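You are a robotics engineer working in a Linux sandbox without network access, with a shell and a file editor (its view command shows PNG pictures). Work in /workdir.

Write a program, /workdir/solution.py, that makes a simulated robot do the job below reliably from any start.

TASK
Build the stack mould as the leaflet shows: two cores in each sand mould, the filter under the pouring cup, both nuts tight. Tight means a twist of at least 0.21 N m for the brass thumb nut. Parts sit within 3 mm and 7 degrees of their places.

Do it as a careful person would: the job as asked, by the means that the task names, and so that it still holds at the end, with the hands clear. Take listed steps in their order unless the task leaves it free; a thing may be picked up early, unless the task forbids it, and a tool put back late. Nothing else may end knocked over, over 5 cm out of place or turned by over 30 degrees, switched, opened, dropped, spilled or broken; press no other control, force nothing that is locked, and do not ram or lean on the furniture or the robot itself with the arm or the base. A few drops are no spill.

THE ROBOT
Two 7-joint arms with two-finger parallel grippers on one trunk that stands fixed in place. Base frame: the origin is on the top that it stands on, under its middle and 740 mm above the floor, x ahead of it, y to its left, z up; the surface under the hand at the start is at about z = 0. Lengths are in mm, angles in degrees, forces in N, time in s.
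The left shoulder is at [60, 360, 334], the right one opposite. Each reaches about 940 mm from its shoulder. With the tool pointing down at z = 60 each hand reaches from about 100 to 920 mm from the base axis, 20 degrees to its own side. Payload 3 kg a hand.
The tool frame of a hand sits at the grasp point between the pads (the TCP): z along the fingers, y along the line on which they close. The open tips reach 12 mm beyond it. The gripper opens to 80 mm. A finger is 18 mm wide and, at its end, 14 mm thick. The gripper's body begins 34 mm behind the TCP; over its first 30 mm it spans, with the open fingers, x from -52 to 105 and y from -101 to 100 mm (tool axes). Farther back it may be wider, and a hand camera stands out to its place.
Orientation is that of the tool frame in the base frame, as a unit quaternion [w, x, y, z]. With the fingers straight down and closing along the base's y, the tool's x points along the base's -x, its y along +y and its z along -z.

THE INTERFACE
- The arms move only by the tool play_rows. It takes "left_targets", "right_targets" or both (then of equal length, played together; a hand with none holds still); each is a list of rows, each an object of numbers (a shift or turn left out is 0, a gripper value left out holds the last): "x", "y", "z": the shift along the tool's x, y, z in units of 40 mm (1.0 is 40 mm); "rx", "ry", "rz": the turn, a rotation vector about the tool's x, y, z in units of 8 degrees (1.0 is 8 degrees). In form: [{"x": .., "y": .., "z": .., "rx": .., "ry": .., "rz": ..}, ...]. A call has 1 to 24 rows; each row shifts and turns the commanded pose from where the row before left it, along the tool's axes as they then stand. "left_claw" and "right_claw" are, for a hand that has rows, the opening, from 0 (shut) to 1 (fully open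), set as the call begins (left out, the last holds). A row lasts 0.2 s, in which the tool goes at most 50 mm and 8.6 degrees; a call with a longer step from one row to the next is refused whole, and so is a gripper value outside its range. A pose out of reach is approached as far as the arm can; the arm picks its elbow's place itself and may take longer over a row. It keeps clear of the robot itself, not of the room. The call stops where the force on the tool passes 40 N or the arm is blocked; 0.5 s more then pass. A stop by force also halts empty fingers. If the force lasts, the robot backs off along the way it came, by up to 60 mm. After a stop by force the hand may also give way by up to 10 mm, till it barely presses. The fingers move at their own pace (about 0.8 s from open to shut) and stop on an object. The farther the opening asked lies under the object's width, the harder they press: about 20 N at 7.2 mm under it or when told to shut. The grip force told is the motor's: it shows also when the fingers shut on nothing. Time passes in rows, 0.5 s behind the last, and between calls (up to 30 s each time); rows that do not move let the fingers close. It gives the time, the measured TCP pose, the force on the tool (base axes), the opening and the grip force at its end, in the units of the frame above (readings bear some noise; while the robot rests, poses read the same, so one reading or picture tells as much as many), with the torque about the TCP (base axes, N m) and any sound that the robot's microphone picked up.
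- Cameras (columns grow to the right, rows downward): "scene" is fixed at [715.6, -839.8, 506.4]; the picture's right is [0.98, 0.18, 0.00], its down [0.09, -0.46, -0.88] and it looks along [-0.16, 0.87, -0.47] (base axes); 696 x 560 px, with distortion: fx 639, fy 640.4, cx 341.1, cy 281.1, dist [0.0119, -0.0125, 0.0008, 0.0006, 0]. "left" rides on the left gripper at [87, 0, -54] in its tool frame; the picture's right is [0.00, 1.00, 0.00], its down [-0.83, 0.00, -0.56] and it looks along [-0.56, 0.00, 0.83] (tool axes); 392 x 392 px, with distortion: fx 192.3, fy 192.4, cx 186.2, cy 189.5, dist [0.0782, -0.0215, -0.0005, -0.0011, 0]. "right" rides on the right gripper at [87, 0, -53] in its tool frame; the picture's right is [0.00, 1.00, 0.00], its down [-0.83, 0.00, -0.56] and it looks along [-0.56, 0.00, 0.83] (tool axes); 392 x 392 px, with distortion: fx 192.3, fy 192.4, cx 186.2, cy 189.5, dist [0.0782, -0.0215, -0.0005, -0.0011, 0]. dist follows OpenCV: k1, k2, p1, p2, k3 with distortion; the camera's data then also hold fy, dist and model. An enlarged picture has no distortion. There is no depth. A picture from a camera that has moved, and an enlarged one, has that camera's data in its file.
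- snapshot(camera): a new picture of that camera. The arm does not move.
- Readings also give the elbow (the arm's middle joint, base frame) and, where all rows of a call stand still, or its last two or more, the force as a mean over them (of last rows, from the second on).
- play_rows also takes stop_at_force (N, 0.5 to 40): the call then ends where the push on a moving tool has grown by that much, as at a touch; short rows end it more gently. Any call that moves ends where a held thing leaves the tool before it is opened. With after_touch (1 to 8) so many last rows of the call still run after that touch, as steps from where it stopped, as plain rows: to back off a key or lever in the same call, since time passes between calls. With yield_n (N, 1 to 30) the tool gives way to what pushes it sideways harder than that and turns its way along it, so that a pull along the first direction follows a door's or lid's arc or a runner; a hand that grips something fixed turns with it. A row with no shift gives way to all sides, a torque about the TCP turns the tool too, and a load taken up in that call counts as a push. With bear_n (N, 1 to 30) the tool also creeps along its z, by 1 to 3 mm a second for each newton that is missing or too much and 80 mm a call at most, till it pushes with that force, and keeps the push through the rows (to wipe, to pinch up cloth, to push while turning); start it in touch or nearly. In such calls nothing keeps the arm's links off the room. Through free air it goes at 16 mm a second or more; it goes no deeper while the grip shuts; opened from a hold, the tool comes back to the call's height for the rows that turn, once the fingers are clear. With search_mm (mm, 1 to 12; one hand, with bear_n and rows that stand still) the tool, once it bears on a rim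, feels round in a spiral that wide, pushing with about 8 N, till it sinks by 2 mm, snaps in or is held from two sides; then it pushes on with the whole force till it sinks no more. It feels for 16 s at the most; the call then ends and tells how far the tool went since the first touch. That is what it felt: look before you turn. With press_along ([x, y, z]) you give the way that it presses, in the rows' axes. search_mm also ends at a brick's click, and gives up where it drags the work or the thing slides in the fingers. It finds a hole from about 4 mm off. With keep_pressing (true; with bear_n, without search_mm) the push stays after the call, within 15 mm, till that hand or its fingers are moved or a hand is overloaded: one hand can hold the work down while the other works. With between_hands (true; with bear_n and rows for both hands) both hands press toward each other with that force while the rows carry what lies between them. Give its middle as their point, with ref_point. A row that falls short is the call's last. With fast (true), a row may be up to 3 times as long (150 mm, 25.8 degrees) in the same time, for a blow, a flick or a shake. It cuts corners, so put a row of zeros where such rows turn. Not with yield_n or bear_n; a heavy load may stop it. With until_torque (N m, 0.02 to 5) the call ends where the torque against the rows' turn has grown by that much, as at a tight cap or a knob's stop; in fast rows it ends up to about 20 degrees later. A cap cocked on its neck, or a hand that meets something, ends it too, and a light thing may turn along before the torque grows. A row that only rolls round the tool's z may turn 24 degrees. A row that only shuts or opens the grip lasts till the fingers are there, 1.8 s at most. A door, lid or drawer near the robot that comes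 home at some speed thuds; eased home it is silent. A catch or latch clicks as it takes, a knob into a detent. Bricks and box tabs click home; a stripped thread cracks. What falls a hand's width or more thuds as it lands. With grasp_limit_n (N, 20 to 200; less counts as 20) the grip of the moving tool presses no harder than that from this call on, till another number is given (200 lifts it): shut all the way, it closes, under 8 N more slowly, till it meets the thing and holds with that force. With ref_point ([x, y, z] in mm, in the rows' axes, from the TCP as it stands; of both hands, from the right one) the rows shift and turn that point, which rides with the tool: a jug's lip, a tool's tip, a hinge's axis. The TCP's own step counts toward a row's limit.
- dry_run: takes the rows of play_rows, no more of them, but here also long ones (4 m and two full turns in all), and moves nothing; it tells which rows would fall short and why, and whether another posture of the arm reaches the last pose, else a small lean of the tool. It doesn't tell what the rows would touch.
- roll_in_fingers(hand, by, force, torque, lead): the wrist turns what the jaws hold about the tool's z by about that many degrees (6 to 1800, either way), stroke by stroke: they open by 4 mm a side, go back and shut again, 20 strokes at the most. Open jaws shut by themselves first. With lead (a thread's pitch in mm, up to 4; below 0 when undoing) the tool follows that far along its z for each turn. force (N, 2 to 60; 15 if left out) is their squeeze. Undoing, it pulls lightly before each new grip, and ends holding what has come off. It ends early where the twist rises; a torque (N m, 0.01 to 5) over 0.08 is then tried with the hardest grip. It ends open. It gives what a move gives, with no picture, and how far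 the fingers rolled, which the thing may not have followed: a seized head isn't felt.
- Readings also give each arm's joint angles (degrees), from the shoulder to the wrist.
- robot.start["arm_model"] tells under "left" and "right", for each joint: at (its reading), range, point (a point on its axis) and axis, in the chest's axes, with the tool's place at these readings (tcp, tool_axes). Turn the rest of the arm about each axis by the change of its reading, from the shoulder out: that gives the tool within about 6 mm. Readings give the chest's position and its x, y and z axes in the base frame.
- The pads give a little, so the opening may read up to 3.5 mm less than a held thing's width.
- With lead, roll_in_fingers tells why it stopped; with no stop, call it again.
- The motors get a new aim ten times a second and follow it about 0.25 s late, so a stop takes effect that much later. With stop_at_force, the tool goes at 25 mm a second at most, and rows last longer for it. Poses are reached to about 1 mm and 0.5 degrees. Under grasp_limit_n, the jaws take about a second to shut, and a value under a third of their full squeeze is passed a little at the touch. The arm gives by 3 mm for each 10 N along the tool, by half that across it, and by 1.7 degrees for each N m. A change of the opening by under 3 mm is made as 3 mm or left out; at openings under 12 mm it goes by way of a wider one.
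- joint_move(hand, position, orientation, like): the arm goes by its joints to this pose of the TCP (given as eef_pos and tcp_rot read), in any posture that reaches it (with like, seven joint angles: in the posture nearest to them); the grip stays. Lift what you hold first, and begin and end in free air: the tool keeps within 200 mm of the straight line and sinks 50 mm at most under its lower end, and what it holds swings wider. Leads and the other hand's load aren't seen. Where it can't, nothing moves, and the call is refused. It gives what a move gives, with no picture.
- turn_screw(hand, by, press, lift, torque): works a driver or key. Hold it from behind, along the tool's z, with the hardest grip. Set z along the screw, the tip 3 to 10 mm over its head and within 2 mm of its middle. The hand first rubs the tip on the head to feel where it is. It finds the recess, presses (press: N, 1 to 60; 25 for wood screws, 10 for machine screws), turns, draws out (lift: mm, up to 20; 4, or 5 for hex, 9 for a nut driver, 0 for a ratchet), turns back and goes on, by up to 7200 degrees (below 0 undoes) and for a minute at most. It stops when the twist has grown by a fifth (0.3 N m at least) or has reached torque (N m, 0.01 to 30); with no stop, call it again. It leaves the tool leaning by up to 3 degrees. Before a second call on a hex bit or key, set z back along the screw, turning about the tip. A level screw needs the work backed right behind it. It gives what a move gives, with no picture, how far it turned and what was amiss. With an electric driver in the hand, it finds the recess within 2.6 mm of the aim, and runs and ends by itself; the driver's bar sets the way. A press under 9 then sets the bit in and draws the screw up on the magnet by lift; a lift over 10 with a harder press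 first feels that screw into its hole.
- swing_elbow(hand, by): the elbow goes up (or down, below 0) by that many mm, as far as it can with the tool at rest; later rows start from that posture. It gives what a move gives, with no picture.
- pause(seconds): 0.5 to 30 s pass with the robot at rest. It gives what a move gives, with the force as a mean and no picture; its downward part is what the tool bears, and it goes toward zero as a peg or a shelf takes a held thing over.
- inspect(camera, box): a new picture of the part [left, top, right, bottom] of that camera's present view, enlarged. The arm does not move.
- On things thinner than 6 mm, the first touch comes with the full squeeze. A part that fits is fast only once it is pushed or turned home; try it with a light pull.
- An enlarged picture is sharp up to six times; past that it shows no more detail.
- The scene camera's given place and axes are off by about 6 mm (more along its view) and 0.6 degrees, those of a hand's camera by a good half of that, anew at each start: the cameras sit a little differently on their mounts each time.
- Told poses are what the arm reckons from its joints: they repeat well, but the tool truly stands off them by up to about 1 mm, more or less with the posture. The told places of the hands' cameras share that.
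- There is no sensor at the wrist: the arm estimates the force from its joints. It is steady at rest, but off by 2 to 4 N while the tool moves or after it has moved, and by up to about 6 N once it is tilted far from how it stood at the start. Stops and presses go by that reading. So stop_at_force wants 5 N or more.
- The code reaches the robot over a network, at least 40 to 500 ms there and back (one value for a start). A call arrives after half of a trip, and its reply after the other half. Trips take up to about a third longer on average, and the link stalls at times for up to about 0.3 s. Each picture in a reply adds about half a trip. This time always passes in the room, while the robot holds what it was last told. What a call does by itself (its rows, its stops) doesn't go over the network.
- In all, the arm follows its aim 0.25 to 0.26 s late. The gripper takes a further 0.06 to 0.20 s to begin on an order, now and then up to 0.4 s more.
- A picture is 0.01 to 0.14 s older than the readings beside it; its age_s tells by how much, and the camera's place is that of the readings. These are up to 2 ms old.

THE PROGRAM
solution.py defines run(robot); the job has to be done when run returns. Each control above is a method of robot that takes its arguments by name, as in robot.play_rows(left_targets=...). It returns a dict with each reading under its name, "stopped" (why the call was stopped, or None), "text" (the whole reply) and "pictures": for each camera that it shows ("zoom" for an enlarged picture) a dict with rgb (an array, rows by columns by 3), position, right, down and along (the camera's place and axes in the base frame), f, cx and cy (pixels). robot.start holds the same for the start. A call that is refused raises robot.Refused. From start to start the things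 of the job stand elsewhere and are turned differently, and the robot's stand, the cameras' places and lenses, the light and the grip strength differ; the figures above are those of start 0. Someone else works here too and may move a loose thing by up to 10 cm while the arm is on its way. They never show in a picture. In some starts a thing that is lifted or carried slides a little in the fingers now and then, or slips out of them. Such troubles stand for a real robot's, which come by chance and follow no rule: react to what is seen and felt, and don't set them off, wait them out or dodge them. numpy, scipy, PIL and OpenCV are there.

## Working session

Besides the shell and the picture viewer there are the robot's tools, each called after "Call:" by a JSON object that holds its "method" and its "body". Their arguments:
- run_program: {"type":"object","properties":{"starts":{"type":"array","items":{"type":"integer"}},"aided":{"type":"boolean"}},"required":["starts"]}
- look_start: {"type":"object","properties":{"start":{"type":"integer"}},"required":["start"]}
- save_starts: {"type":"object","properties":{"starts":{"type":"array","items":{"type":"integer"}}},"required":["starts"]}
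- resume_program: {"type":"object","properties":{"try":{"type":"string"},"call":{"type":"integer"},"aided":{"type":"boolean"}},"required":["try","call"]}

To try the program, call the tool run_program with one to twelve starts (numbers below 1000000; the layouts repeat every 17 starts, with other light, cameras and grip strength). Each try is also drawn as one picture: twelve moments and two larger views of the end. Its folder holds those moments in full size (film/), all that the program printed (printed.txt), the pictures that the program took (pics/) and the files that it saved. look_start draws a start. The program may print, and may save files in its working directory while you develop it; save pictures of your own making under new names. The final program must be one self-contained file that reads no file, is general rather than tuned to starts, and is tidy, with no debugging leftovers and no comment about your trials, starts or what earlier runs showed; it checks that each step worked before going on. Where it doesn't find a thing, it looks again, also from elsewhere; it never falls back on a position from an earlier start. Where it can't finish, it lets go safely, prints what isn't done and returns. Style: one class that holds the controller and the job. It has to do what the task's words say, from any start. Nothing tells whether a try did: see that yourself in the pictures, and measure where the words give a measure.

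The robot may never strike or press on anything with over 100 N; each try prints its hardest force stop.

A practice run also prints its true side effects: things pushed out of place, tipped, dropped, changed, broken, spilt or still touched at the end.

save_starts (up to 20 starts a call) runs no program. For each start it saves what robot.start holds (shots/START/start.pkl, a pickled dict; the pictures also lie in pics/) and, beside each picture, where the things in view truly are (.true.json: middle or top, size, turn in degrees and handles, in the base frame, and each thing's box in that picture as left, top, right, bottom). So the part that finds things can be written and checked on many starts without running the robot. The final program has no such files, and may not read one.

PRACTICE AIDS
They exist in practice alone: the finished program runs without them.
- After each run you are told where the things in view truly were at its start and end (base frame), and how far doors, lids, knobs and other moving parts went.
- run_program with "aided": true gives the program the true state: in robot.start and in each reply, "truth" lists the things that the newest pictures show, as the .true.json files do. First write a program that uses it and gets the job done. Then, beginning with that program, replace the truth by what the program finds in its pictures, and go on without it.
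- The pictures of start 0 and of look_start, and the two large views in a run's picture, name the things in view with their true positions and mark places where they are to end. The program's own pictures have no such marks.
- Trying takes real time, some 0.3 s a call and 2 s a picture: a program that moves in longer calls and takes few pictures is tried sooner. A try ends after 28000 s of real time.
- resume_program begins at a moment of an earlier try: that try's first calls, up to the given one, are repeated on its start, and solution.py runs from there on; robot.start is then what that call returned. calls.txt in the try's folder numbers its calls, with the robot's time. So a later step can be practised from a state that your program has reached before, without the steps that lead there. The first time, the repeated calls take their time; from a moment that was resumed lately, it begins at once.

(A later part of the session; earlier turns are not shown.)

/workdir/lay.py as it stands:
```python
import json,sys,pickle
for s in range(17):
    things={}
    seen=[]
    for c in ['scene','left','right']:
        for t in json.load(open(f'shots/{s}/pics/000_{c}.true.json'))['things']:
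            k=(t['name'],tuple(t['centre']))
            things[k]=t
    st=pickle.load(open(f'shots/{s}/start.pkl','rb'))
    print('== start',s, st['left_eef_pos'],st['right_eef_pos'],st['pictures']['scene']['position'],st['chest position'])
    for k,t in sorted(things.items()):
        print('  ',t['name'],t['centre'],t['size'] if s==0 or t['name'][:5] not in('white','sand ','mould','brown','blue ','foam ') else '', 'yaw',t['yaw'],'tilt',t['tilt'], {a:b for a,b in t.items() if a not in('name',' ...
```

View /workdir/m1.png

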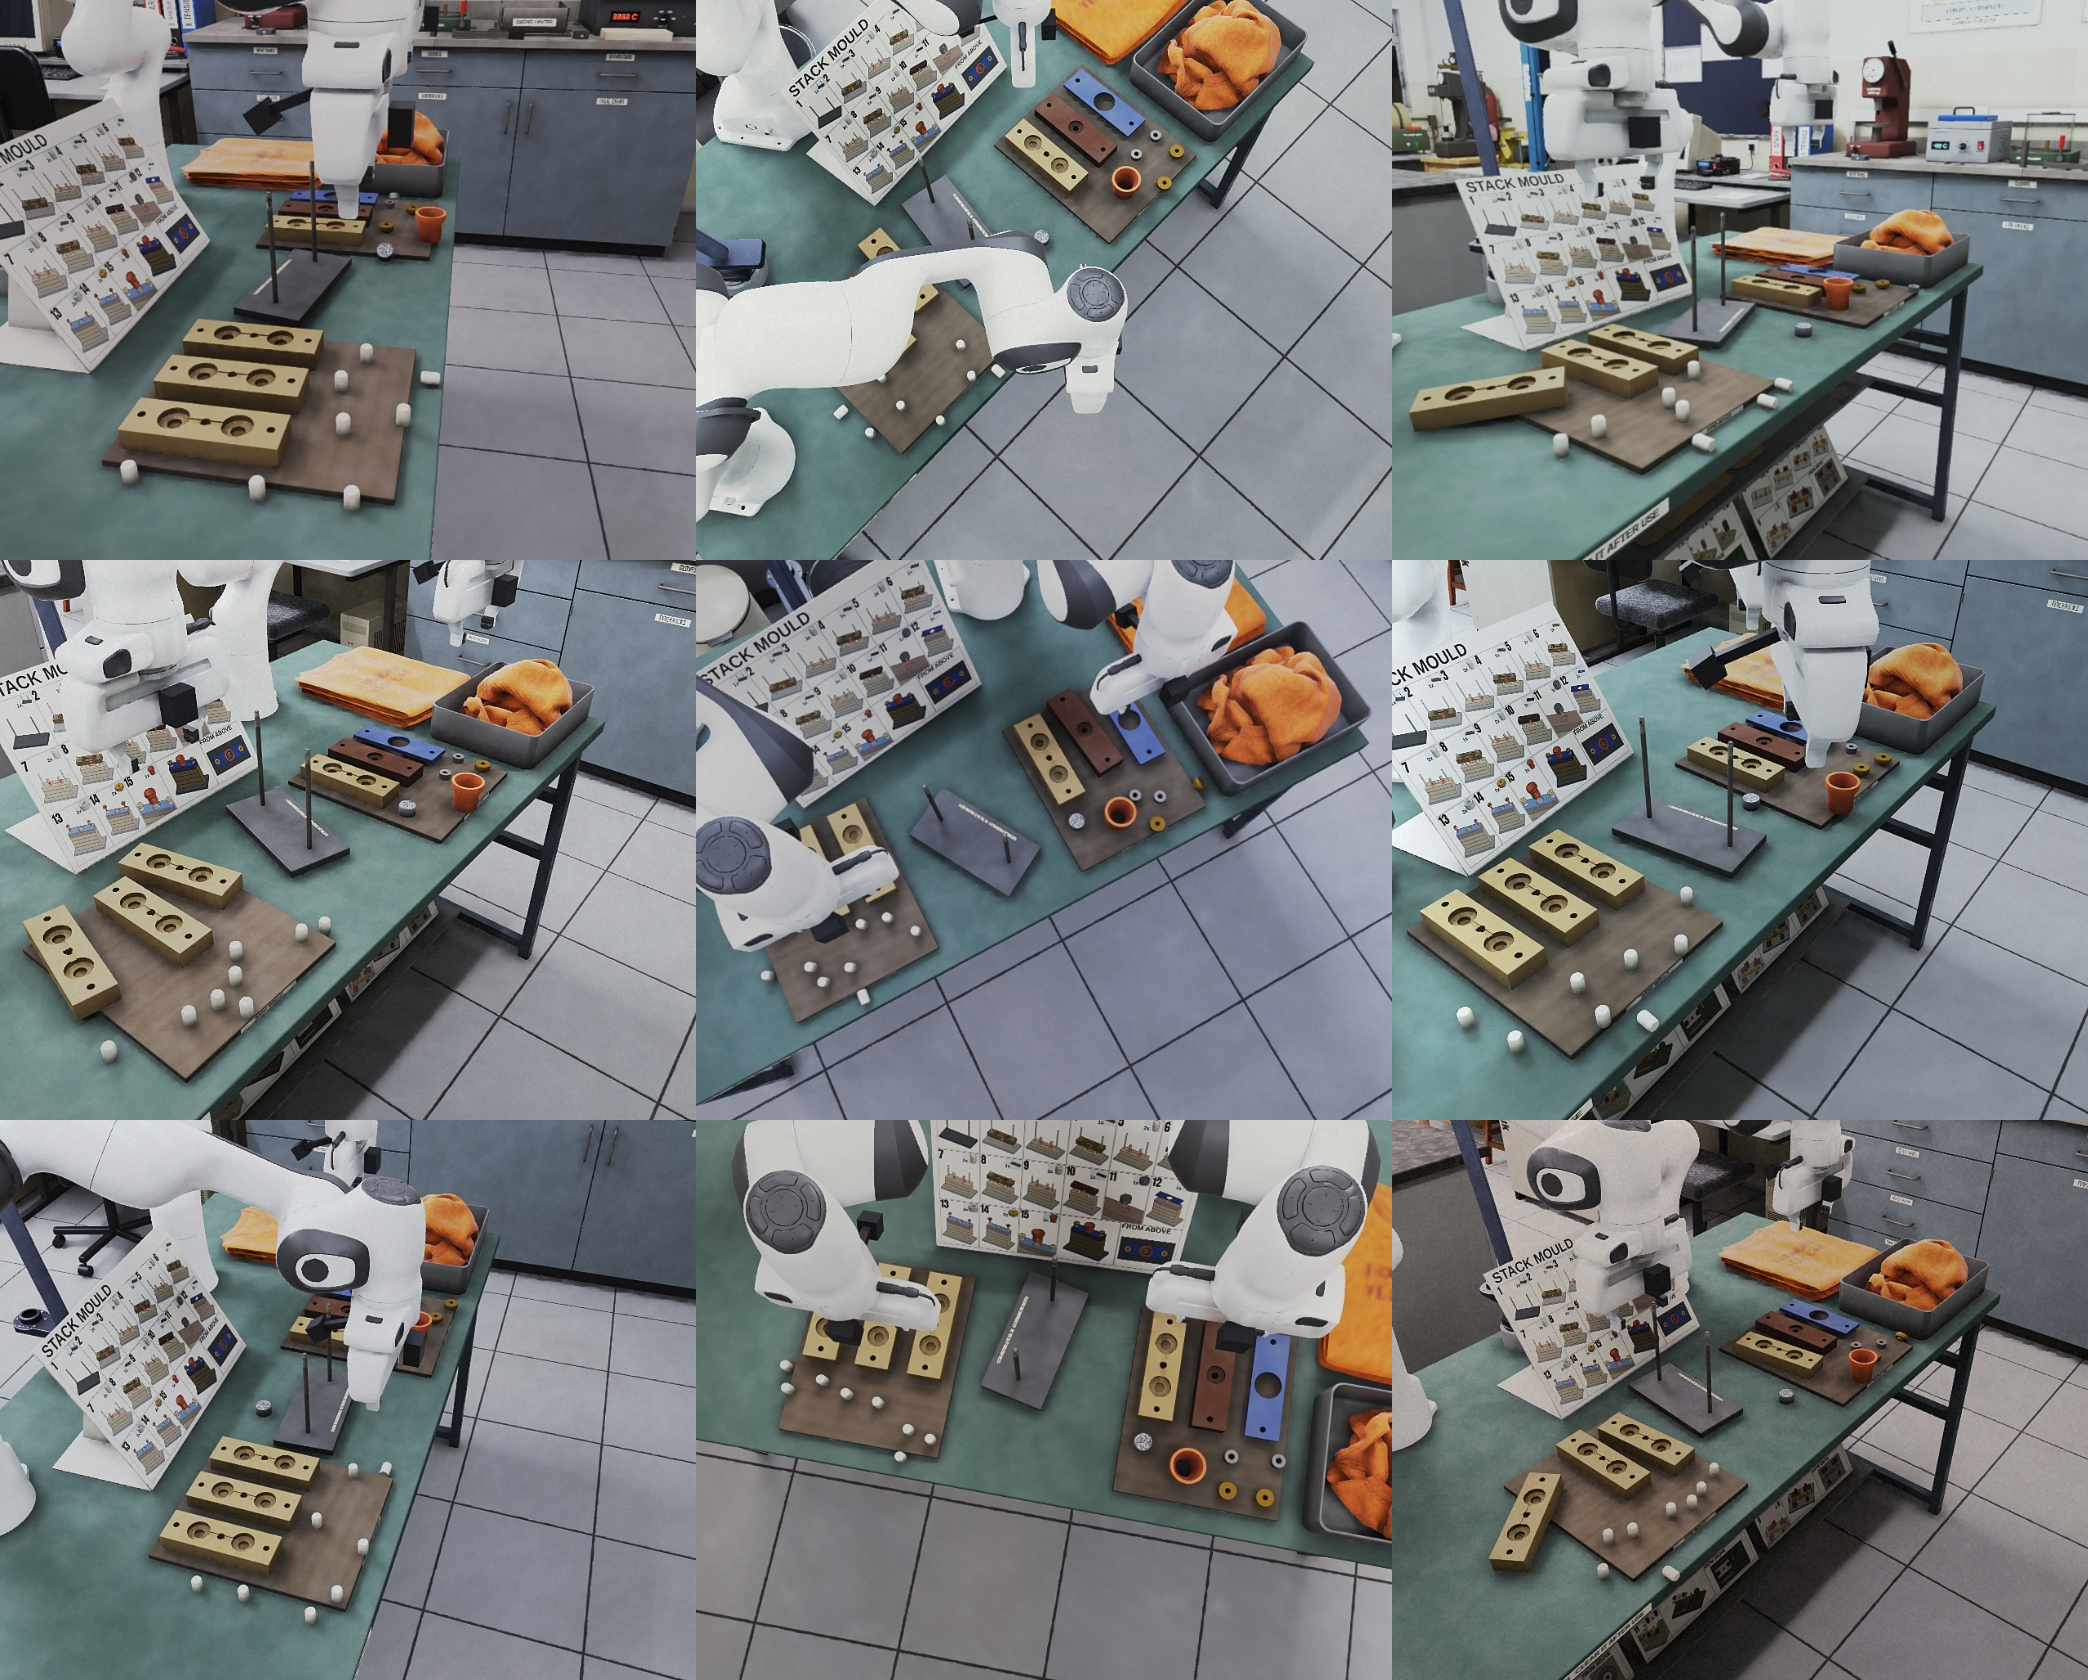

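View /workdir/m2.png

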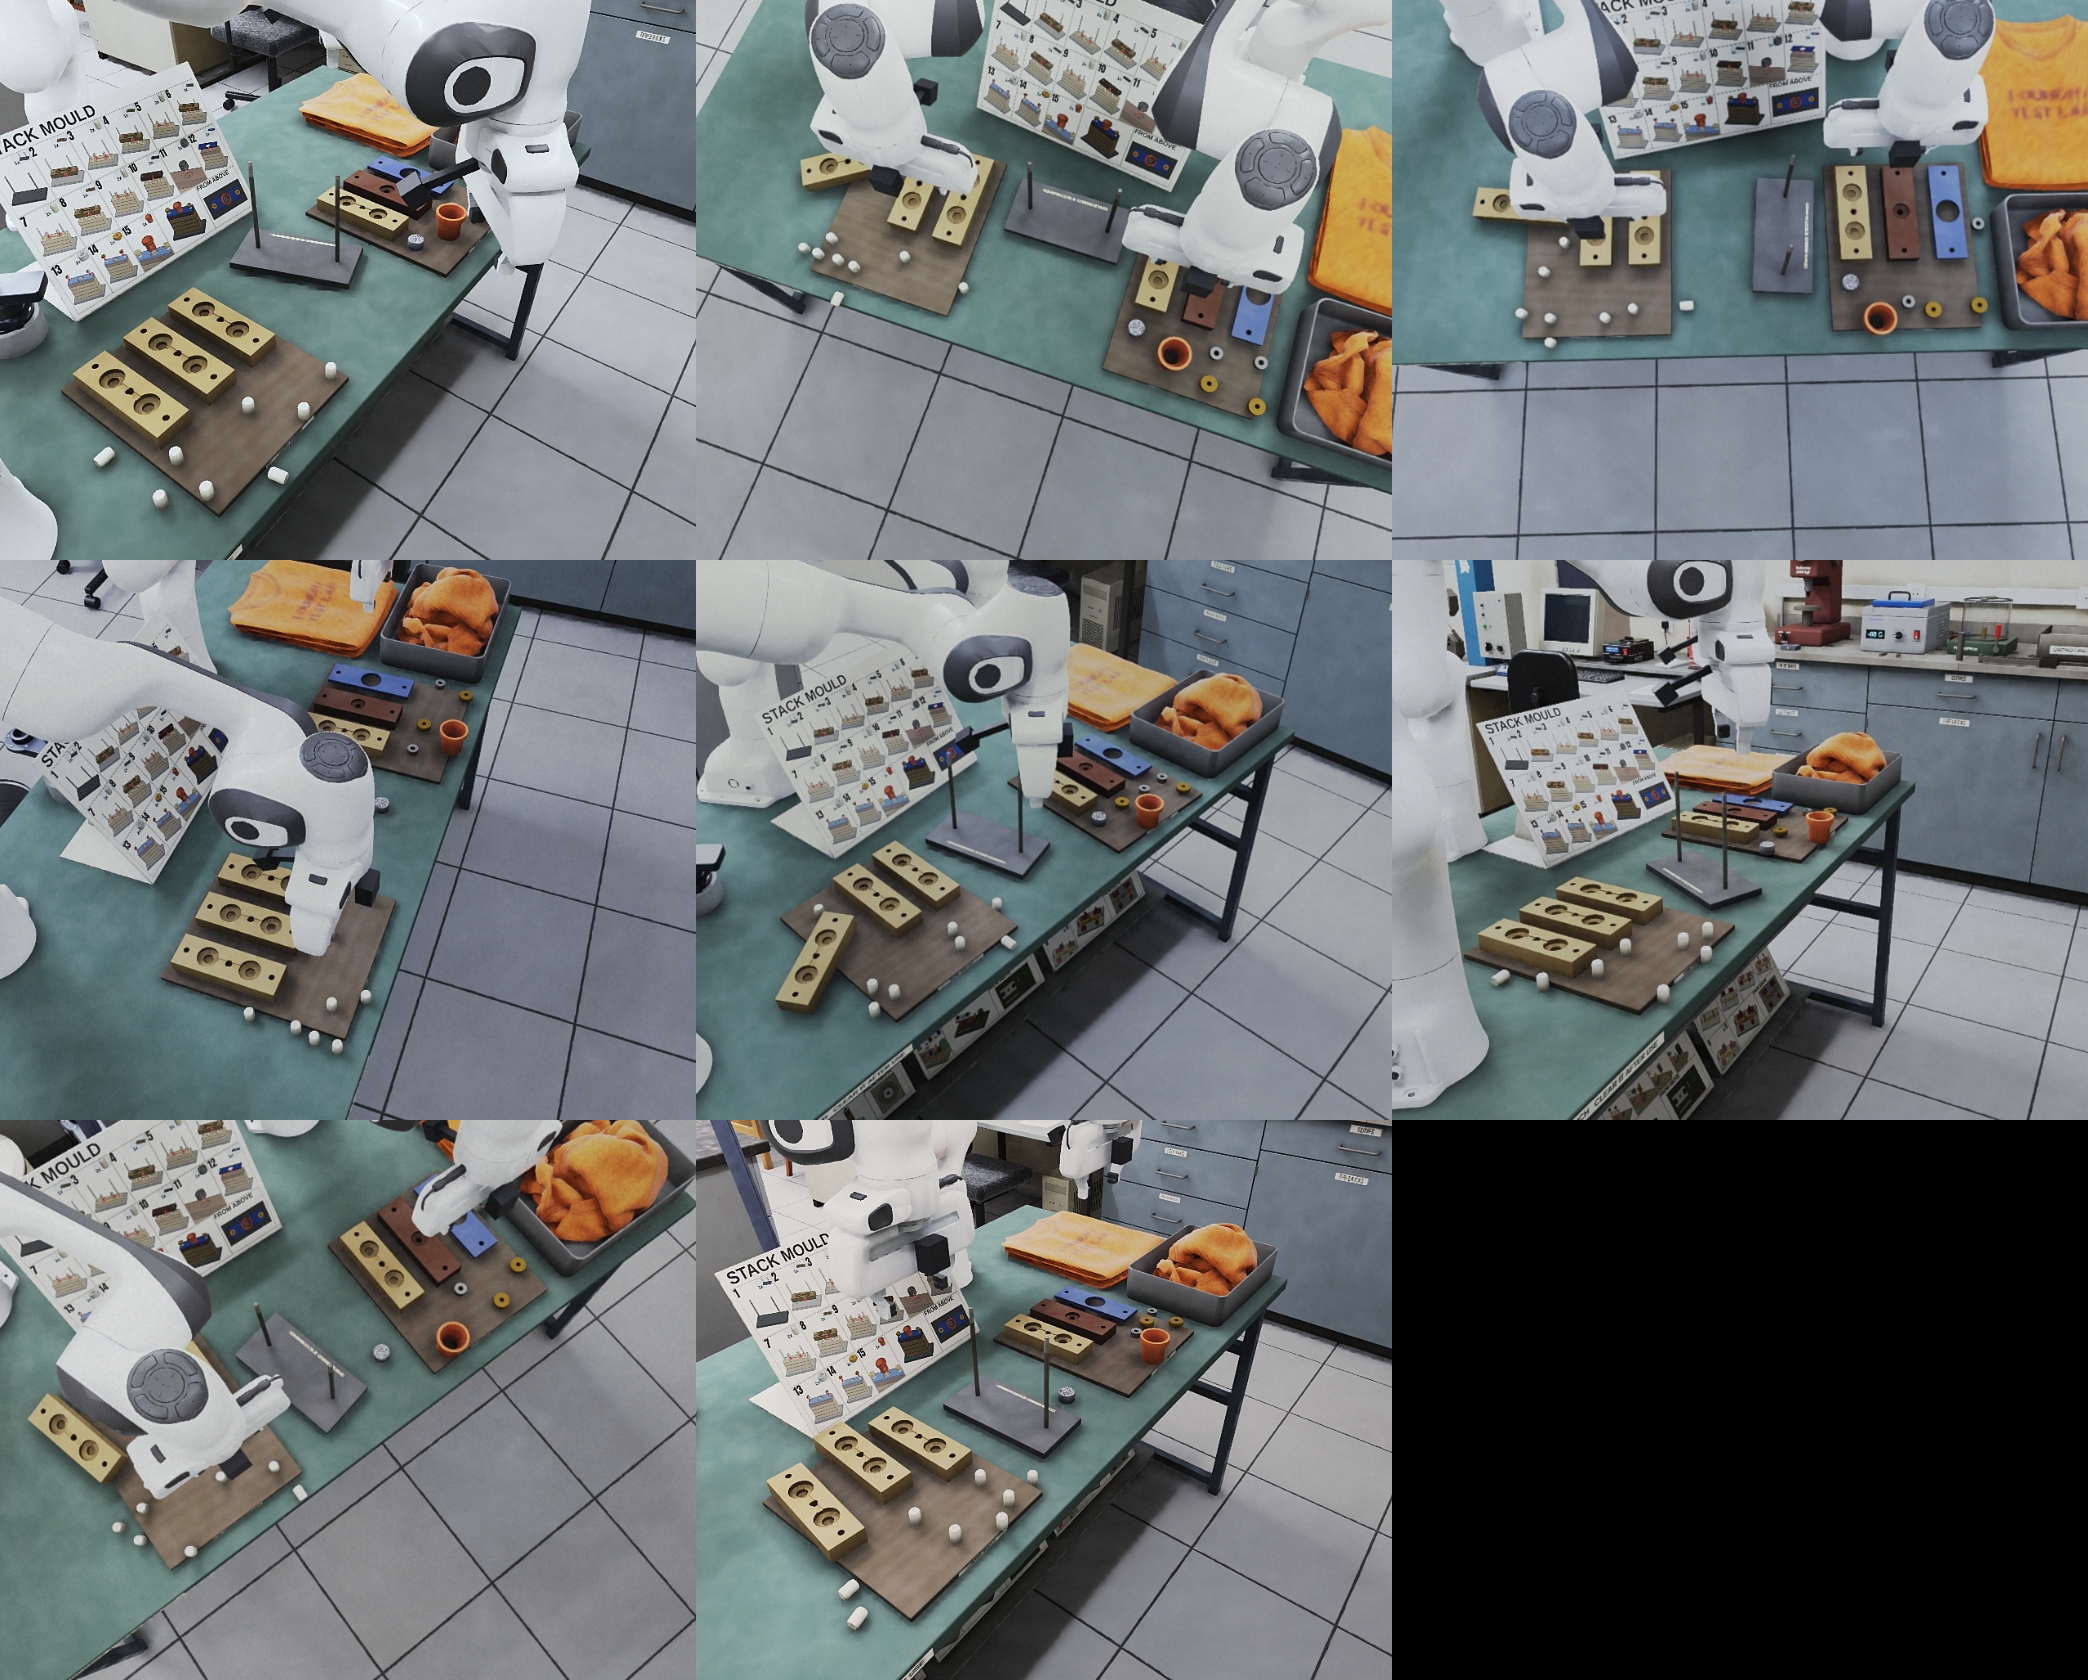

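```bash
cd /workdir; python3 lay.py | sed -n '146,400p'
```

```text
   white core [598.0, -298.0, 22.0]  yaw -180.0 tilt 0 
   white core [618.0, -265.0, 22.0]  yaw 147.0 tilt 0 
   white core [623.0, -78.0, 22.0]  yaw 178.0 tilt 0 
   white core [633.0, -194.0, 22.0]  yaw 120.0 tilt 0 
   white core [637.0, -345.0, 12.0]  yaw -131.0 tilt 0 
   white core [638.0, -127.0, 22.0]  yaw -23.0 tilt 0 
   white core [647.0, -160.0, 22.0]  yaw 90.0 tilt 0 
   white core [714.0, -280.0, 8.0]  yaw -90.0 tilt 90 
== start 9 [547.7, 312.3, 313.1] [655.4, -235.6, 305.9] [ 403.6 -758.3  720.1] [-0.1, -0.0, 333.8]
   blue clamp plate [723.0, 348.0, 24.0]  yaw 135.0 tilt 0 
   brown cover mould [661.0, 286.0, 22.0]  yaw 135.0 tilt 0 
   foam filter [682.0, 124.0, 19.0]  yaw 45.0 tilt 0 
   mould stack base [463.0, 124.0, 97.0]  yaw 157.0 tilt 0 
   sand mould [203.0, -172.0, 24.0]  yaw 135.0 tilt 0 
   sand mould [265.0, -110.0, 24.0]  yaw 135.0 tilt 0 
   sand mould [327.0, -47.0, 24.0]  yaw 135.0 tilt 0 
   sand mould [599.0, 224.0, 24.0]  yaw 135.0 tilt 0 
   white core [174.0, -254.0, 8.0]  yaw -44.0 tilt 90 
   white core [252.0, -328.0, 12.0]  yaw -10.0 tilt 0 
   white core [269.0, -275.0, 22.0]  yaw 139.0 tilt 0 
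   white core [309.0, -330.0, 22.0]  yaw 102.0 tilt 0 
   white core [364.0, -209.0, 22.0]  yaw 144.0 tilt 0 
   white core [397.0, -313.0, 8.0]  yaw 57.0 tilt 90 
   white core [439.0, -228.0, 22.0]  yaw 79.0 tilt 0 
   white core [486.0, -162.0, 22.0]  yaw 101.0 tilt 0 
== start 10 [567.2, 292.1, 312.5] [563.9, -111.2, 309.3] [ 867.2  173.3 1081.1] [-0.2, 0.0, 334.0]
   blue clamp plate [465.0, 458.0, 24.0]  yaw 180.0 tilt 0 
   brown cover mould [465.0, 370.0, 22.0]  yaw 180.0 tilt 0 
   foam filter [595.0, 270.0, 19.0]  yaw 90.0 tilt 0 
   mould stack base [436.0, 94.0, 97.0]  yaw -89.0 tilt 0 
   sand mould [465.0, -190.0, 24.0]  yaw 180.0 tilt 0 
   sand mould [465.0, -102.0, 24.0]  yaw 180.0 tilt 0 
   sand mould [465.0, 282.0, 24.0]  yaw 180.0 tilt 0 
   sand mould [467.0, -334.0, 23.0]  yaw 121.0 tilt 6 
   white core [604.0, -165.0, 22.0]  yaw 29.0 tilt 0 
   white core [614.0, -306.0, 22.0]  yaw -29.0 tilt 0 
   white core [622.0, -45.0, 12.0]  yaw 80.0 tilt 0 
   white core [646.0, -350.0, 12.0]  yaw 91.0 tilt 0 
   white core [648.0, -278.0, 22.0]  yaw -160.0 tilt 0 
   white core [649.0, -317.0, 22.0]  yaw 113.0 tilt 0 
   white core [651.0, -245.0, 22.0]  yaw 176.0 tilt 0 
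   white core [714.0, -255.0, 8.0]  yaw 89.0 tilt 90 
== start 11 [463.3, 335.4, 305.1] [539.0, -83.5, 261.5] [ 845.8  103.6 1122.4] [0.0, 0.1, 334.0]
   blue clamp plate [465.0, 508.0, 24.0]  yaw -180.0 tilt 0 
   brown cover mould [465.0, 420.0, 22.0]  yaw -180.0 tilt 0 
   foam filter [595.0, 320.0, 19.0]  yaw 90.0 tilt 0 
   mould stack base [499.0, 205.0, 97.0]  yaw 176.0 tilt 0 
   sand mould [436.0, -279.0, 24.0]  yaw 82.0 tilt 6 
   sand mould [465.0, -140.0, 24.0]  yaw -180.0 tilt 0 
   sand mould [465.0, -52.0, 24.0]  yaw -180.0 tilt 0 
   sand mould [465.0, 332.0, 24.0]  yaw -180.0 tilt 0 
   white core [507.0, -201.0, 22.0]  yaw -77.0 tilt 0 
   white core [562.0, -236.0, 22.0]  yaw -77.0 tilt 0 
   white core [627.0, 23.0, 8.0]  yaw -178.0 tilt 90 
   white core [634.0, -73.0, 22.0]  yaw 108.0 tilt 0 
   white core [638.0, -273.0, 22.0]  yaw 156.0 tilt 0 
   white core [648.0, -221.0, 22.0]  yaw 14.0 tilt 0 
   white core [649.0, -123.0, 22.0]  yaw -55.0 tilt 0 
   white core [690.0, -222.0, 12.0]  yaw -80.0 tilt 0 
== start 12 [506.9, 345.2, 334.2] [647.6, -261.9, 279.7] [ 844.2 -763.4 1118.6] [-0.0, 0.1, 334.1]
   blue clamp plate [465.0, 458.0, 24.0]  yaw 180.0 tilt 0 
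   brown cover mould [465.0, 370.0, 22.0]  yaw 180.0 tilt 0 
   foam filter [590.0, 141.0, 9.0]  yaw -103.0 tilt 0 
   mould stack base [405.0, 122.0, 97.0]  yaw -2.0 tilt 0 
   sand mould [465.0, -278.0, 24.0]  yaw -180.0 tilt 0 
   sand mould [465.0, -190.0, 24.0]  yaw -180.0 tilt 0 
   sand mould [465.0, -102.0, 24.0]  yaw -180.0 tilt 0 
   sand mould [465.0, 282.0, 24.0]  yaw 180.0 tilt 0 
   white core [525.0, -337.0, 12.0]  yaw 75.0 tilt 0 
   white core [595.0, -160.0, 22.0]  yaw 90.0 tilt 0 
   white core [602.0, -334.0, 12.0]  yaw 66.0 tilt 0 
   white core [635.0, -340.0, 12.0]  yaw -24.0 tilt 0 
   white core [635.0, -72.0, 22.0]  yaw 154.0 tilt 0 
   white core [643.0, -283.0, 22.0]  yaw 174.0 tilt 0 
   white core [673.0, -341.0, 12.0]  yaw -91.0 tilt 0 
   white core [688.0, -249.0, 12.0]  yaw -149.0 tilt 0 
== start 13 [538.5, 401.7, 254.9] [610.8, -115.9, 334.0] [  577.7 -1008.5   973.8] [-0.1, -0.0, 333.9]
   blue clamp plate [804.0, 401.0, 24.0]  yaw 132.0 tilt 0 
   brown cover mould [738.0, 342.0, 22.0]  yaw 132.0 tilt 0 
   foam filter [751.0, 179.0, 19.0]  yaw 42.0 tilt 0 
   mould stack base [528.0, 126.0, 97.0]  yaw -31.0 tilt 0 
   sand mould [257.0, -174.0, 23.0]  yaw 75.0 tilt 5 
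   sand mould [336.0, -39.0, 24.0]  yaw 135.0 tilt 0 
   sand mould [398.0, 23.0, 24.0]  yaw 135.0 tilt 0 
   sand mould [673.0, 283.0, 24.0]  yaw 132.0 tilt 0 
   white core [239.0, -62.0, 22.0]  yaw -146.0 tilt 0 
   white core [352.0, -231.0, 22.0]  yaw 56.0 tilt 0 
   white core [358.0, -269.0, 12.0]  yaw 164.0 tilt 0 
   white core [387.0, -243.0, 22.0]  yaw -149.0 tilt 0 
   white core [472.0, -113.0, 22.0]  yaw -175.0 tilt 0 
   white core [486.0, -146.0, 22.0]  yaw 45.0 tilt 0 
   white core [547.0, -47.0, 12.0]  yaw -107.0 tilt 0 
   white core [567.0, -134.0, 8.0]  yaw -135.0 tilt 90 
== start 14 [578.7, 167.9, 324.9] [493.8, -219.4, 331.1] [  193.8 -1208.9   587.7] [0.0, -0.0, 334.0]
   blue clamp plate [713.0, 356.0, 24.0]  yaw 135.0 tilt 0 
   brown cover mould [652.0, 294.0, 22.0]  yaw 135.0 tilt 0 
   foam filter [659.0, 99.0, 19.0]  yaw 153.0 tilt 0 
   mould stack base [506.0, 23.0, 97.0]  yaw -71.0 tilt 0 
   sand mould [203.0, -172.0, 24.0]  yaw 135.0 tilt 0 
   sand mould [265.0, -110.0, 24.0]  yaw 135.0 tilt 0 
   sand mould [327.0, -47.0, 24.0]  yaw 135.0 tilt 0 
   sand mould [590.0, 231.0, 24.0]  yaw 135.0 tilt 0 
   white core [149.0, -216.0, 8.0]  yaw -45.0 tilt 90 
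   white core [205.0, -253.0, 12.0]  yaw -145.0 tilt 0 
   white core [281.0, -257.0, 22.0]  yaw 82.0 tilt 0 
   white core [329.0, -210.0, 22.0]  yaw 86.0 tilt 0 
   white core [359.0, -334.0, 12.0]  yaw -21.0 tilt 0 
   white core [415.0, -217.0, 22.0]  yaw 45.0 tilt 0 
   white core [442.0, -250.0, 12.0]  yaw -155.0 tilt 0 
   white core [459.0, -196.0, 22.0]  yaw -44.0 tilt 0 
== start 15 [570.4, 340.1, 301.8] [632.4, -126.8, 258.1] [ 853.5  -94.  1084.1] [-0.0, 0.0, 333.9]
   blue clamp plate [465.0, 458.0, 24.0]  yaw 180.0 tilt 0 
   brown cover mould [465.0, 370.0, 22.0]  yaw 180.0 tilt 0 
   foam filter [593.0, 183.0, 9.0]  yaw 2.0 tilt 0 
   mould stack base [534.0, 48.0, 97.0]  yaw -168.0 tilt 0 
   sand mould [403.0, -328.0, 24.0]  yaw -165.0 tilt 11 
   sand mould [428.0, -182.0, 24.0]  yaw -175.0 tilt 0 
   sand mould [465.0, -102.0, 24.0]  yaw 180.0 tilt 0 
   sand mould [465.0, 282.0, 24.0]  yaw 180.0 tilt 0 
   white core [545.0, -273.0, 22.0]  yaw -10.0 tilt 0 
   white core [571.0, -354.0, 12.0]  yaw 63.0 tilt 0 
   white core [571.0, -303.0, 22.0]  yaw -176.0 tilt 0 
   white core [607.0, -170.0, 22.0]  yaw -165.0 tilt 0 
   white core [610.0, -337.0, 12.0]  yaw -112.0 tilt 0 
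   white core [646.0, -89.0, 22.0]  yaw -53.0 tilt 0 
   white core [677.0, -278.0, 22.0]  yaw 14.0 tilt 0 
   white core [706.0, -80.0, 8.0]  yaw 88.0 tilt 90 
== start 16 [479.2, 373.9, 312.2] [521.5, -113.9, 317.6] [1075.3 -567.5  690.5] [0.1, -0.0, 334.1]
   blue clamp plate [440.0, 446.0, 24.0]  yaw -179.0 tilt 0 
   brown cover mould [442.0, 358.0, 22.0]  yaw -179.0 tilt 0 
   foam filter [571.0, 158.0, 9.0]  yaw -154.0 tilt 0 
   mould stack base [525.0, 57.0, 97.0]  yaw -178.0 tilt 0 
   sand mould [424.0, -186.0, 24.0]  yaw -4.0 tilt 0 
   sand mould [443.0, 270.0, 24.0]  yaw -179.0 tilt 0 
   sand mould [451.0, -292.0, 24.0]  yaw -8.0 tilt 0 
   sand mould [465.0, -102.0, 24.0]  yaw -180.0 tilt 0 
   white core [572.0, -213.0, 22.0]  yaw -20.0 tilt 0 
   white core [584.0, -343.0, 8.0]  yaw 2.0 tilt 90 
   white core [595.0, -100.0, 22.0]  yaw 90.0 tilt 0 
   white core [626.0, -363.0, 8.0]  yaw -166.0 tilt 90 
   white core [639.0, -201.0, 22.0]  yaw -161.0 tilt 0 
   white core [652.0, -45.0, 12.0]  yaw 170.0 tilt 0 
   white core [656.0, -106.0, 22.0]  yaw -133.0 tilt 0 
   white core [676.0, -145.0, 22.0]  yaw 141.0 tilt 0 
```

```bash
cd /workdir; cat > solution.py <<'E'
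import numpy as np
from PIL import Image
def run(robot):
    k=0
    for box in [(60,170,300,360),(60,180,180,270),(170,170,290,260),(70,260,190,350),(180,240,300,330),(320,240,440,330),(420,250,540,340),(100,310,220,400)]:
        r=robot.inspect(camera='scene',box=list(box))
        print(r['text'][:300], {c:(p['rgb'].shape,p['f']) for c,p in r['pictures'].items()})
E
```

```text
(no output)
```

Call:
{"method": "run_program", "body": {"starts": [2], "aided": true}}

```text
start 2: the program ran to its end; ended at 4 s after 8 calls; force stops 0; side effects: none; picture: runs/002_start2/film.png
truly, at the start (base frame, mm): mould stack base middle [447.0, 91.0, 97.0], turned 108.0 degrees; sand mould middle [429.0, -333.0, 23.0], turned 49.0 degrees; white core middle [593.0, -305.0, 22.0], turned 163.0 degrees; white core middle [610.0, -203.0, 22.0], turned 147.0 degrees; sand mould middle [465.0, -190.0, 24.0], turned -180.0 degrees; white core middle [577.0, -347.0, 12.0], turned -15.0 degrees; white core middle [647.0, -220.0, 22.0], turned 90.0 degrees; sand mould middle [465.0, -102.0, 24.0], turned -180.0 degrees; white core middle [698.0, -243.0, 8.0], turned 89.0 degrees; white core middle [580.0, -117.0, 22.0], turned -12.0 degrees; sand mould middle [465.0, 282.0, 24.0], turned -180.0 degrees; white core middle [692.0, -58.0, 8.0], turned -93.0 degrees; white core middle [701.0, -114.0, 8.0], turned -88.0 degrees; brown cover mould middle [465.0, 370.0, 22.0], turned -180.0 degrees; foam filter middle [605.0, 149.0, 9.0], turned -164.0 degrees; blue clamp plate middle [465.0, 458.0, 24.0], turned -180.0 degrees
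truly, at the end (base frame, mm): mould stack base middle [447.0, 91.0, 97.0], turned 108.0 degrees; sand mould middle [429.0, -333.0, 23.0], turned 49.0 degrees; white core middle [593.0, -305.0, 22.0], turned 163.0 degrees; white core middle [610.0, -203.0, 22.0], turned 147.0 degrees; sand mould middle [465.0, -190.0, 24.0], turned -180.0 degrees; white core middle [577.0, -347.0, 12.0], turned -15.0 degrees; white core middle [647.0, -220.0, 22.0], turned 90.0 degrees; sand mould middle [465.0, -102.0, 24.0], turned -180.0 degrees; white core middle [698.0, -243.0, 8.0], turned 89.0 degrees; white core middle [580.0, -117.0, 22.0], turned -12.0 degrees; sand mould middle [465.0, 282.0, 24.0], turned -180.0 degrees; white core middle [692.0, -58.0, 8.0], turned -93.0 degrees; white core middle [701.0, -114.0, 8.0], turned -88.0 degrees; brown cover mould middle [465.0, 370.0, 22.0], turned -180.0 degrees; foam filter middle [605.0, 149.0, 9.0], turned -164.0 degrees; blue clamp plate middle [465.0, 458.0, 24.0], turned -180.0 degrees
2.90 times; it has an f, cx and cy of its own {'zoom': ((562, 696, 3), 1799.8)}
5.81 times; it has an f, cx and cy of its own {'zoom': ((562, 696, 3), 3603.2)}
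5.81 times; it has an f, cx and cy of its own {'zoom': ((562, 696, 3), 3598.3)}
5.81 times; it has an f, cx and cy of its own {'zoom': ((562, 696, 3), 3600.8)}
5.80 times; it has an f, cx and cy of its own {'zoom': ((562, 696, 3), 3595.9)}
5.80 times; it has an f, cx and cy of its own {'zoom': ((562, 696, 3), 3595.9)}
5.81 times; it has an f, cx and cy of its own {'zoom': ((562, 696, 3), 3603.2)}
5.81 times; it has an f, cx and cy of its own {'zoom': ((562, 696, 3), 3598.3)}
```

```bash
cd /workdir; ls -R runs/002_start2; cat runs/002_start2/calls.txt; python3 -c "
from PIL import Image
import glob
f=sorted(glob.glob('runs/002_start2/pics/*zoom*.png'))
print(f)
W=Image.new('RGB',(696*2,562*2))
for i in range(4): W.paste(Image.open(f[i+1]),(696*(i%2),562*(i//2)))
W.save('m1.png')
W=Image.new('RGB',(696*2,562*2))
for i,k in enumerate([0,5,6,7]): W.paste(Image.open(f[k]),(696*(i%2),562*(i//2)))
W.save('m2.png')
"
```

```text
runs/002_start2:
calls.txt
film
film.png
pics
printed.txt
solution.py

runs/002_start2/film:
00_0s.png
01_0s.png
02_0s.png
03_0s.png
04_0s.png
05_0s.png
06_4s.png
07_4s.png
08_4s.png
09_4s.png
10_4s.png
11_4s.png

runs/002_start2/pics:
000_left.json
000_left.png
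000_right.json
000_right.png
000_scene.json
000_scene.png
001_zoom.json
001_zoom.png
002_zoom.json
002_zoom.png
003_zoom.json
003_zoom.png
004_zoom.json
004_zoom.png
005_zoom.json
005_zoom.png
006_zoom.json
006_zoom.png
007_zoom.json
007_zoom.png
008_zoom.json
008_zoom.png
1 0.2 s inspect
2 0.7 s inspect
3 1.2 s inspect
4 1.8 s inspect
5 2.3 s inspect
6 2.8 s inspect
7 3.3 s inspect
8 3.9 s inspect
['runs/002_start2/pics/001_zoom.png', 'runs/002_start2/pics/002_zoom.png', 'runs/002_start2/pics/003_zoom.png', 'runs/002_start2/pics/004_zoom.png', 'runs/002_start2/pics/005_zoom.png', 'runs/002_start2/pics/006_zoom.png', 'runs/002_start2/pics/007_zoom.png', 'runs/002_start2/pics/008_zoom.png']
```

View /workdir/m1.png

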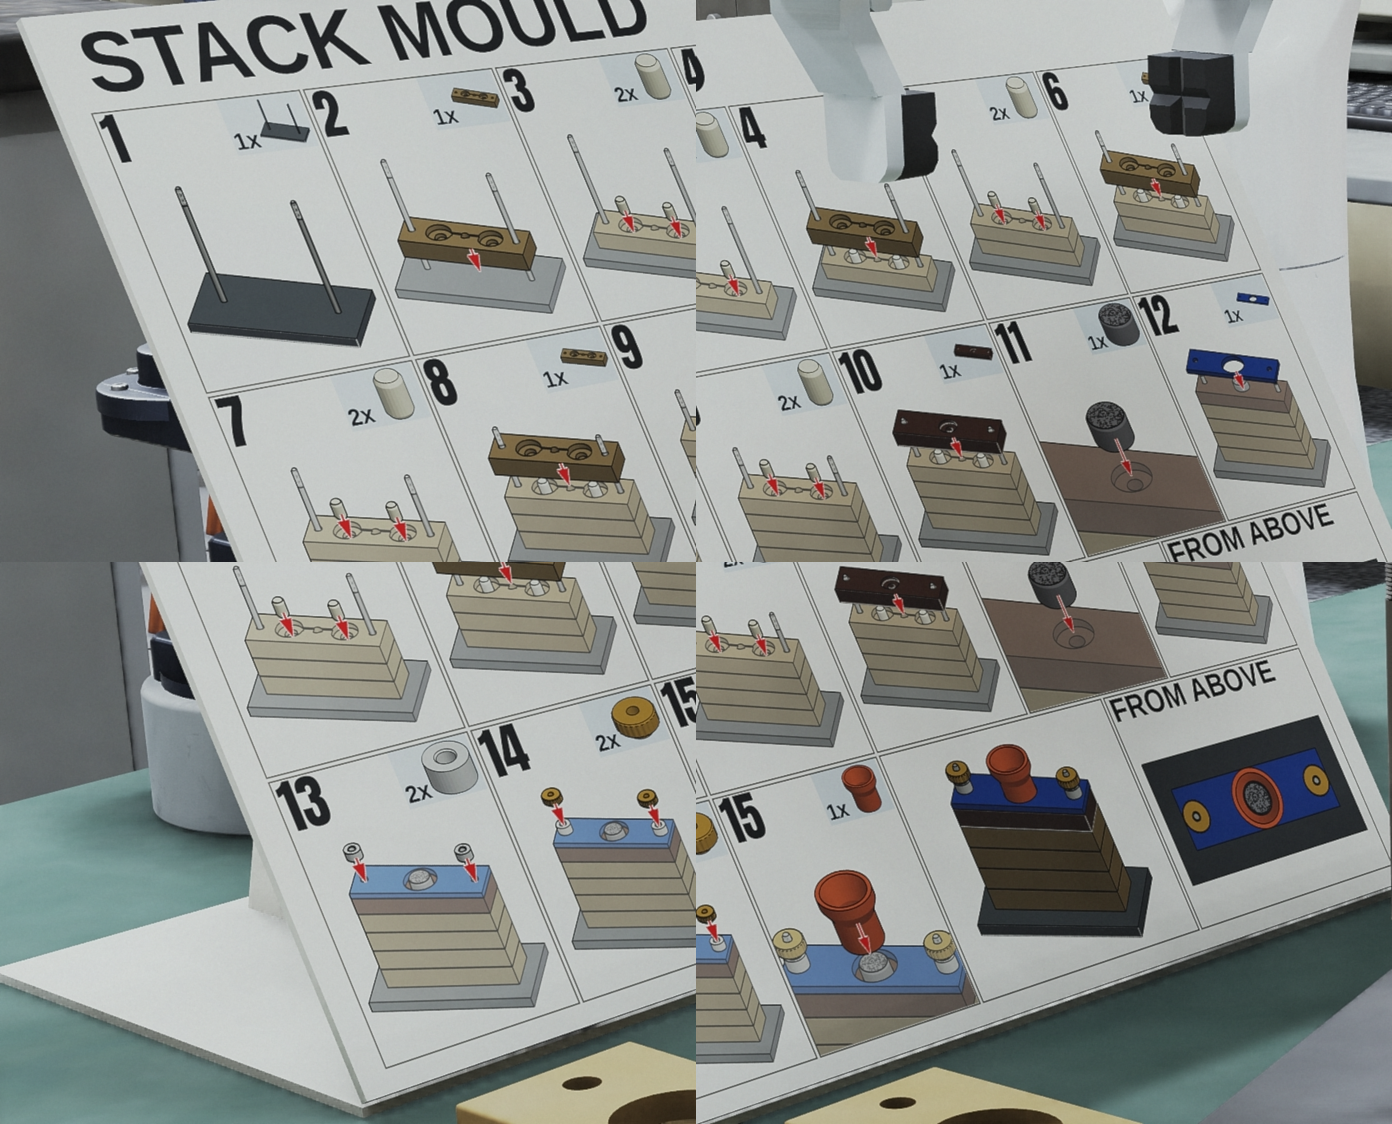

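View /workdir/m2.png

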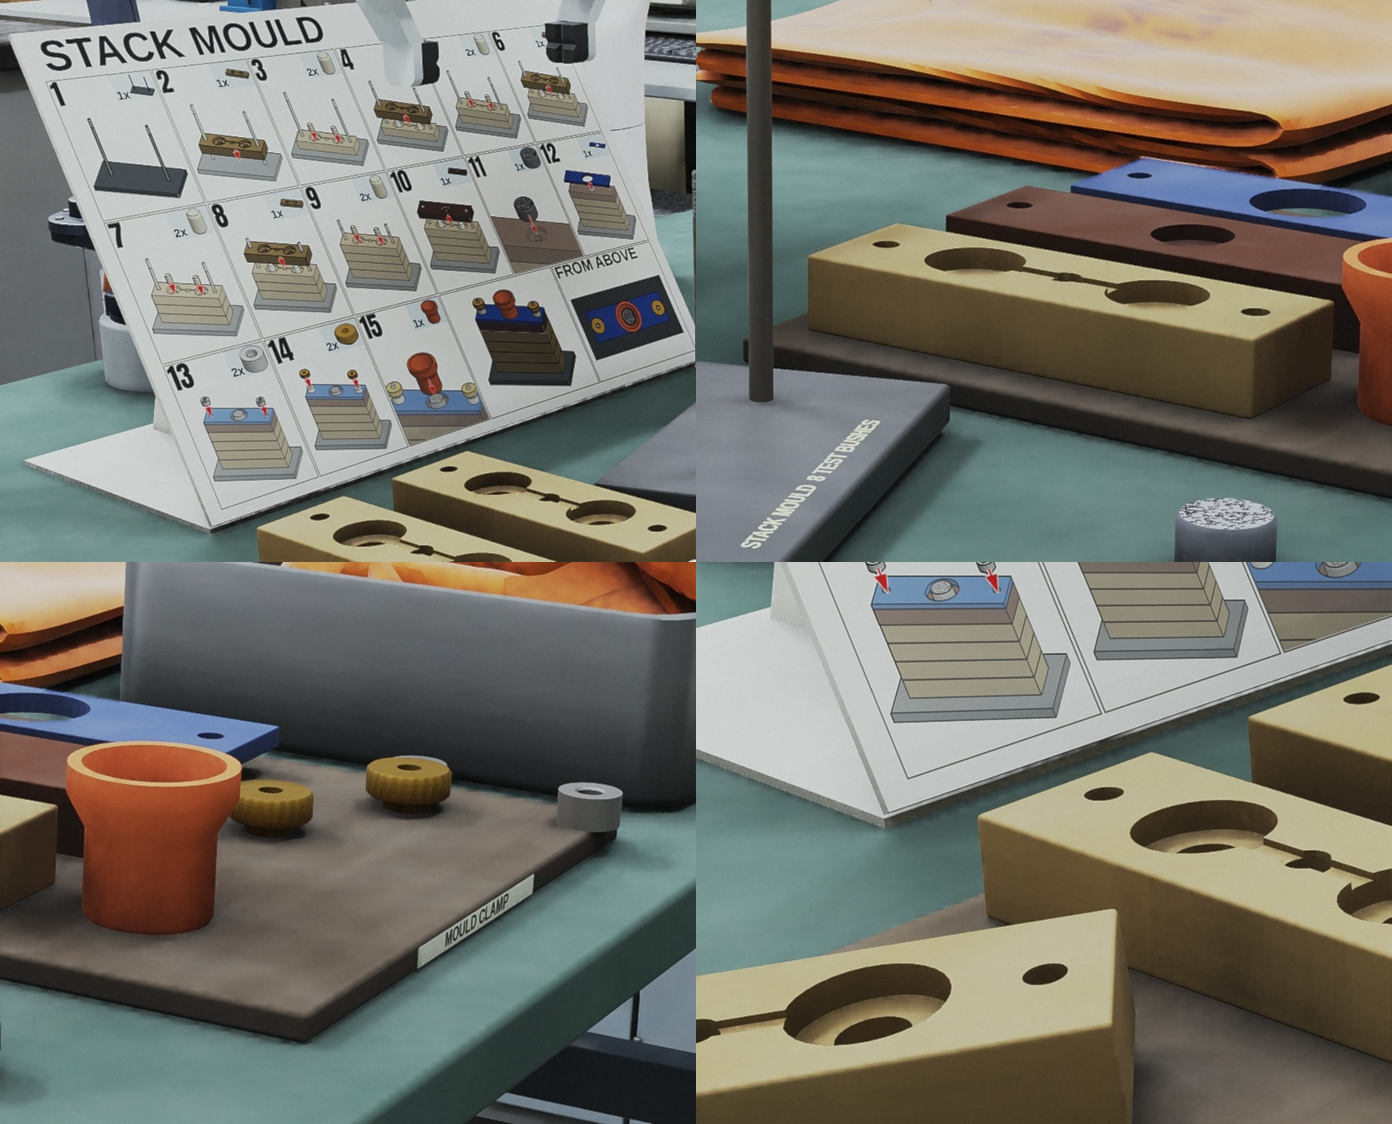

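Call:
{"method": "look_start", "body": {"start": 7}}

```text
t: 0.0
left_eef_pos: [483.4, 302.4, 335.0]
left_tcp_rot: [-0.002, 0.001, 1.0, -0.001]
left_contact_force: [0.0, 0.0, 0.0]
left_moment: [0.0, 0.0, 0.0]
left_grip_width: 79.9
left_gripper_force: 0.1
left_joint angles: [5.0, -20.8, 2.5, 140.2, 1.2, 60.8, 6.7]
left_elbow: [24.0, 359.1, 659.1]
right_eef_pos: [543.3, -136.3, 292.0]
right_tcp_rot: [0.0, 0.001, 1.0, 0.0]
right_contact_force: [0.0, 0.0, 0.0]
right_moment: [0.0, 0.0, 0.0]
right_grip_width: 79.9
right_gripper_force: 0.0
right_joint angles: [20.4, -0.1, 4.5, 124.8, 0.0, 55.3, 24.9]
right_elbow: [133.9, -326.1, 650.1]
chest position: [-0.1, 0.0, 334.2]
chest axes: [[1.0, 0.0, 0.0], [0.0, 1.0, 0.0], [0.0, 0.0, 1.0]]
pictures: runs/003_start7/pics/000_scene.png, runs/003_start7/pics/000_right.png, runs/003_start7/pics/000_left.png
```

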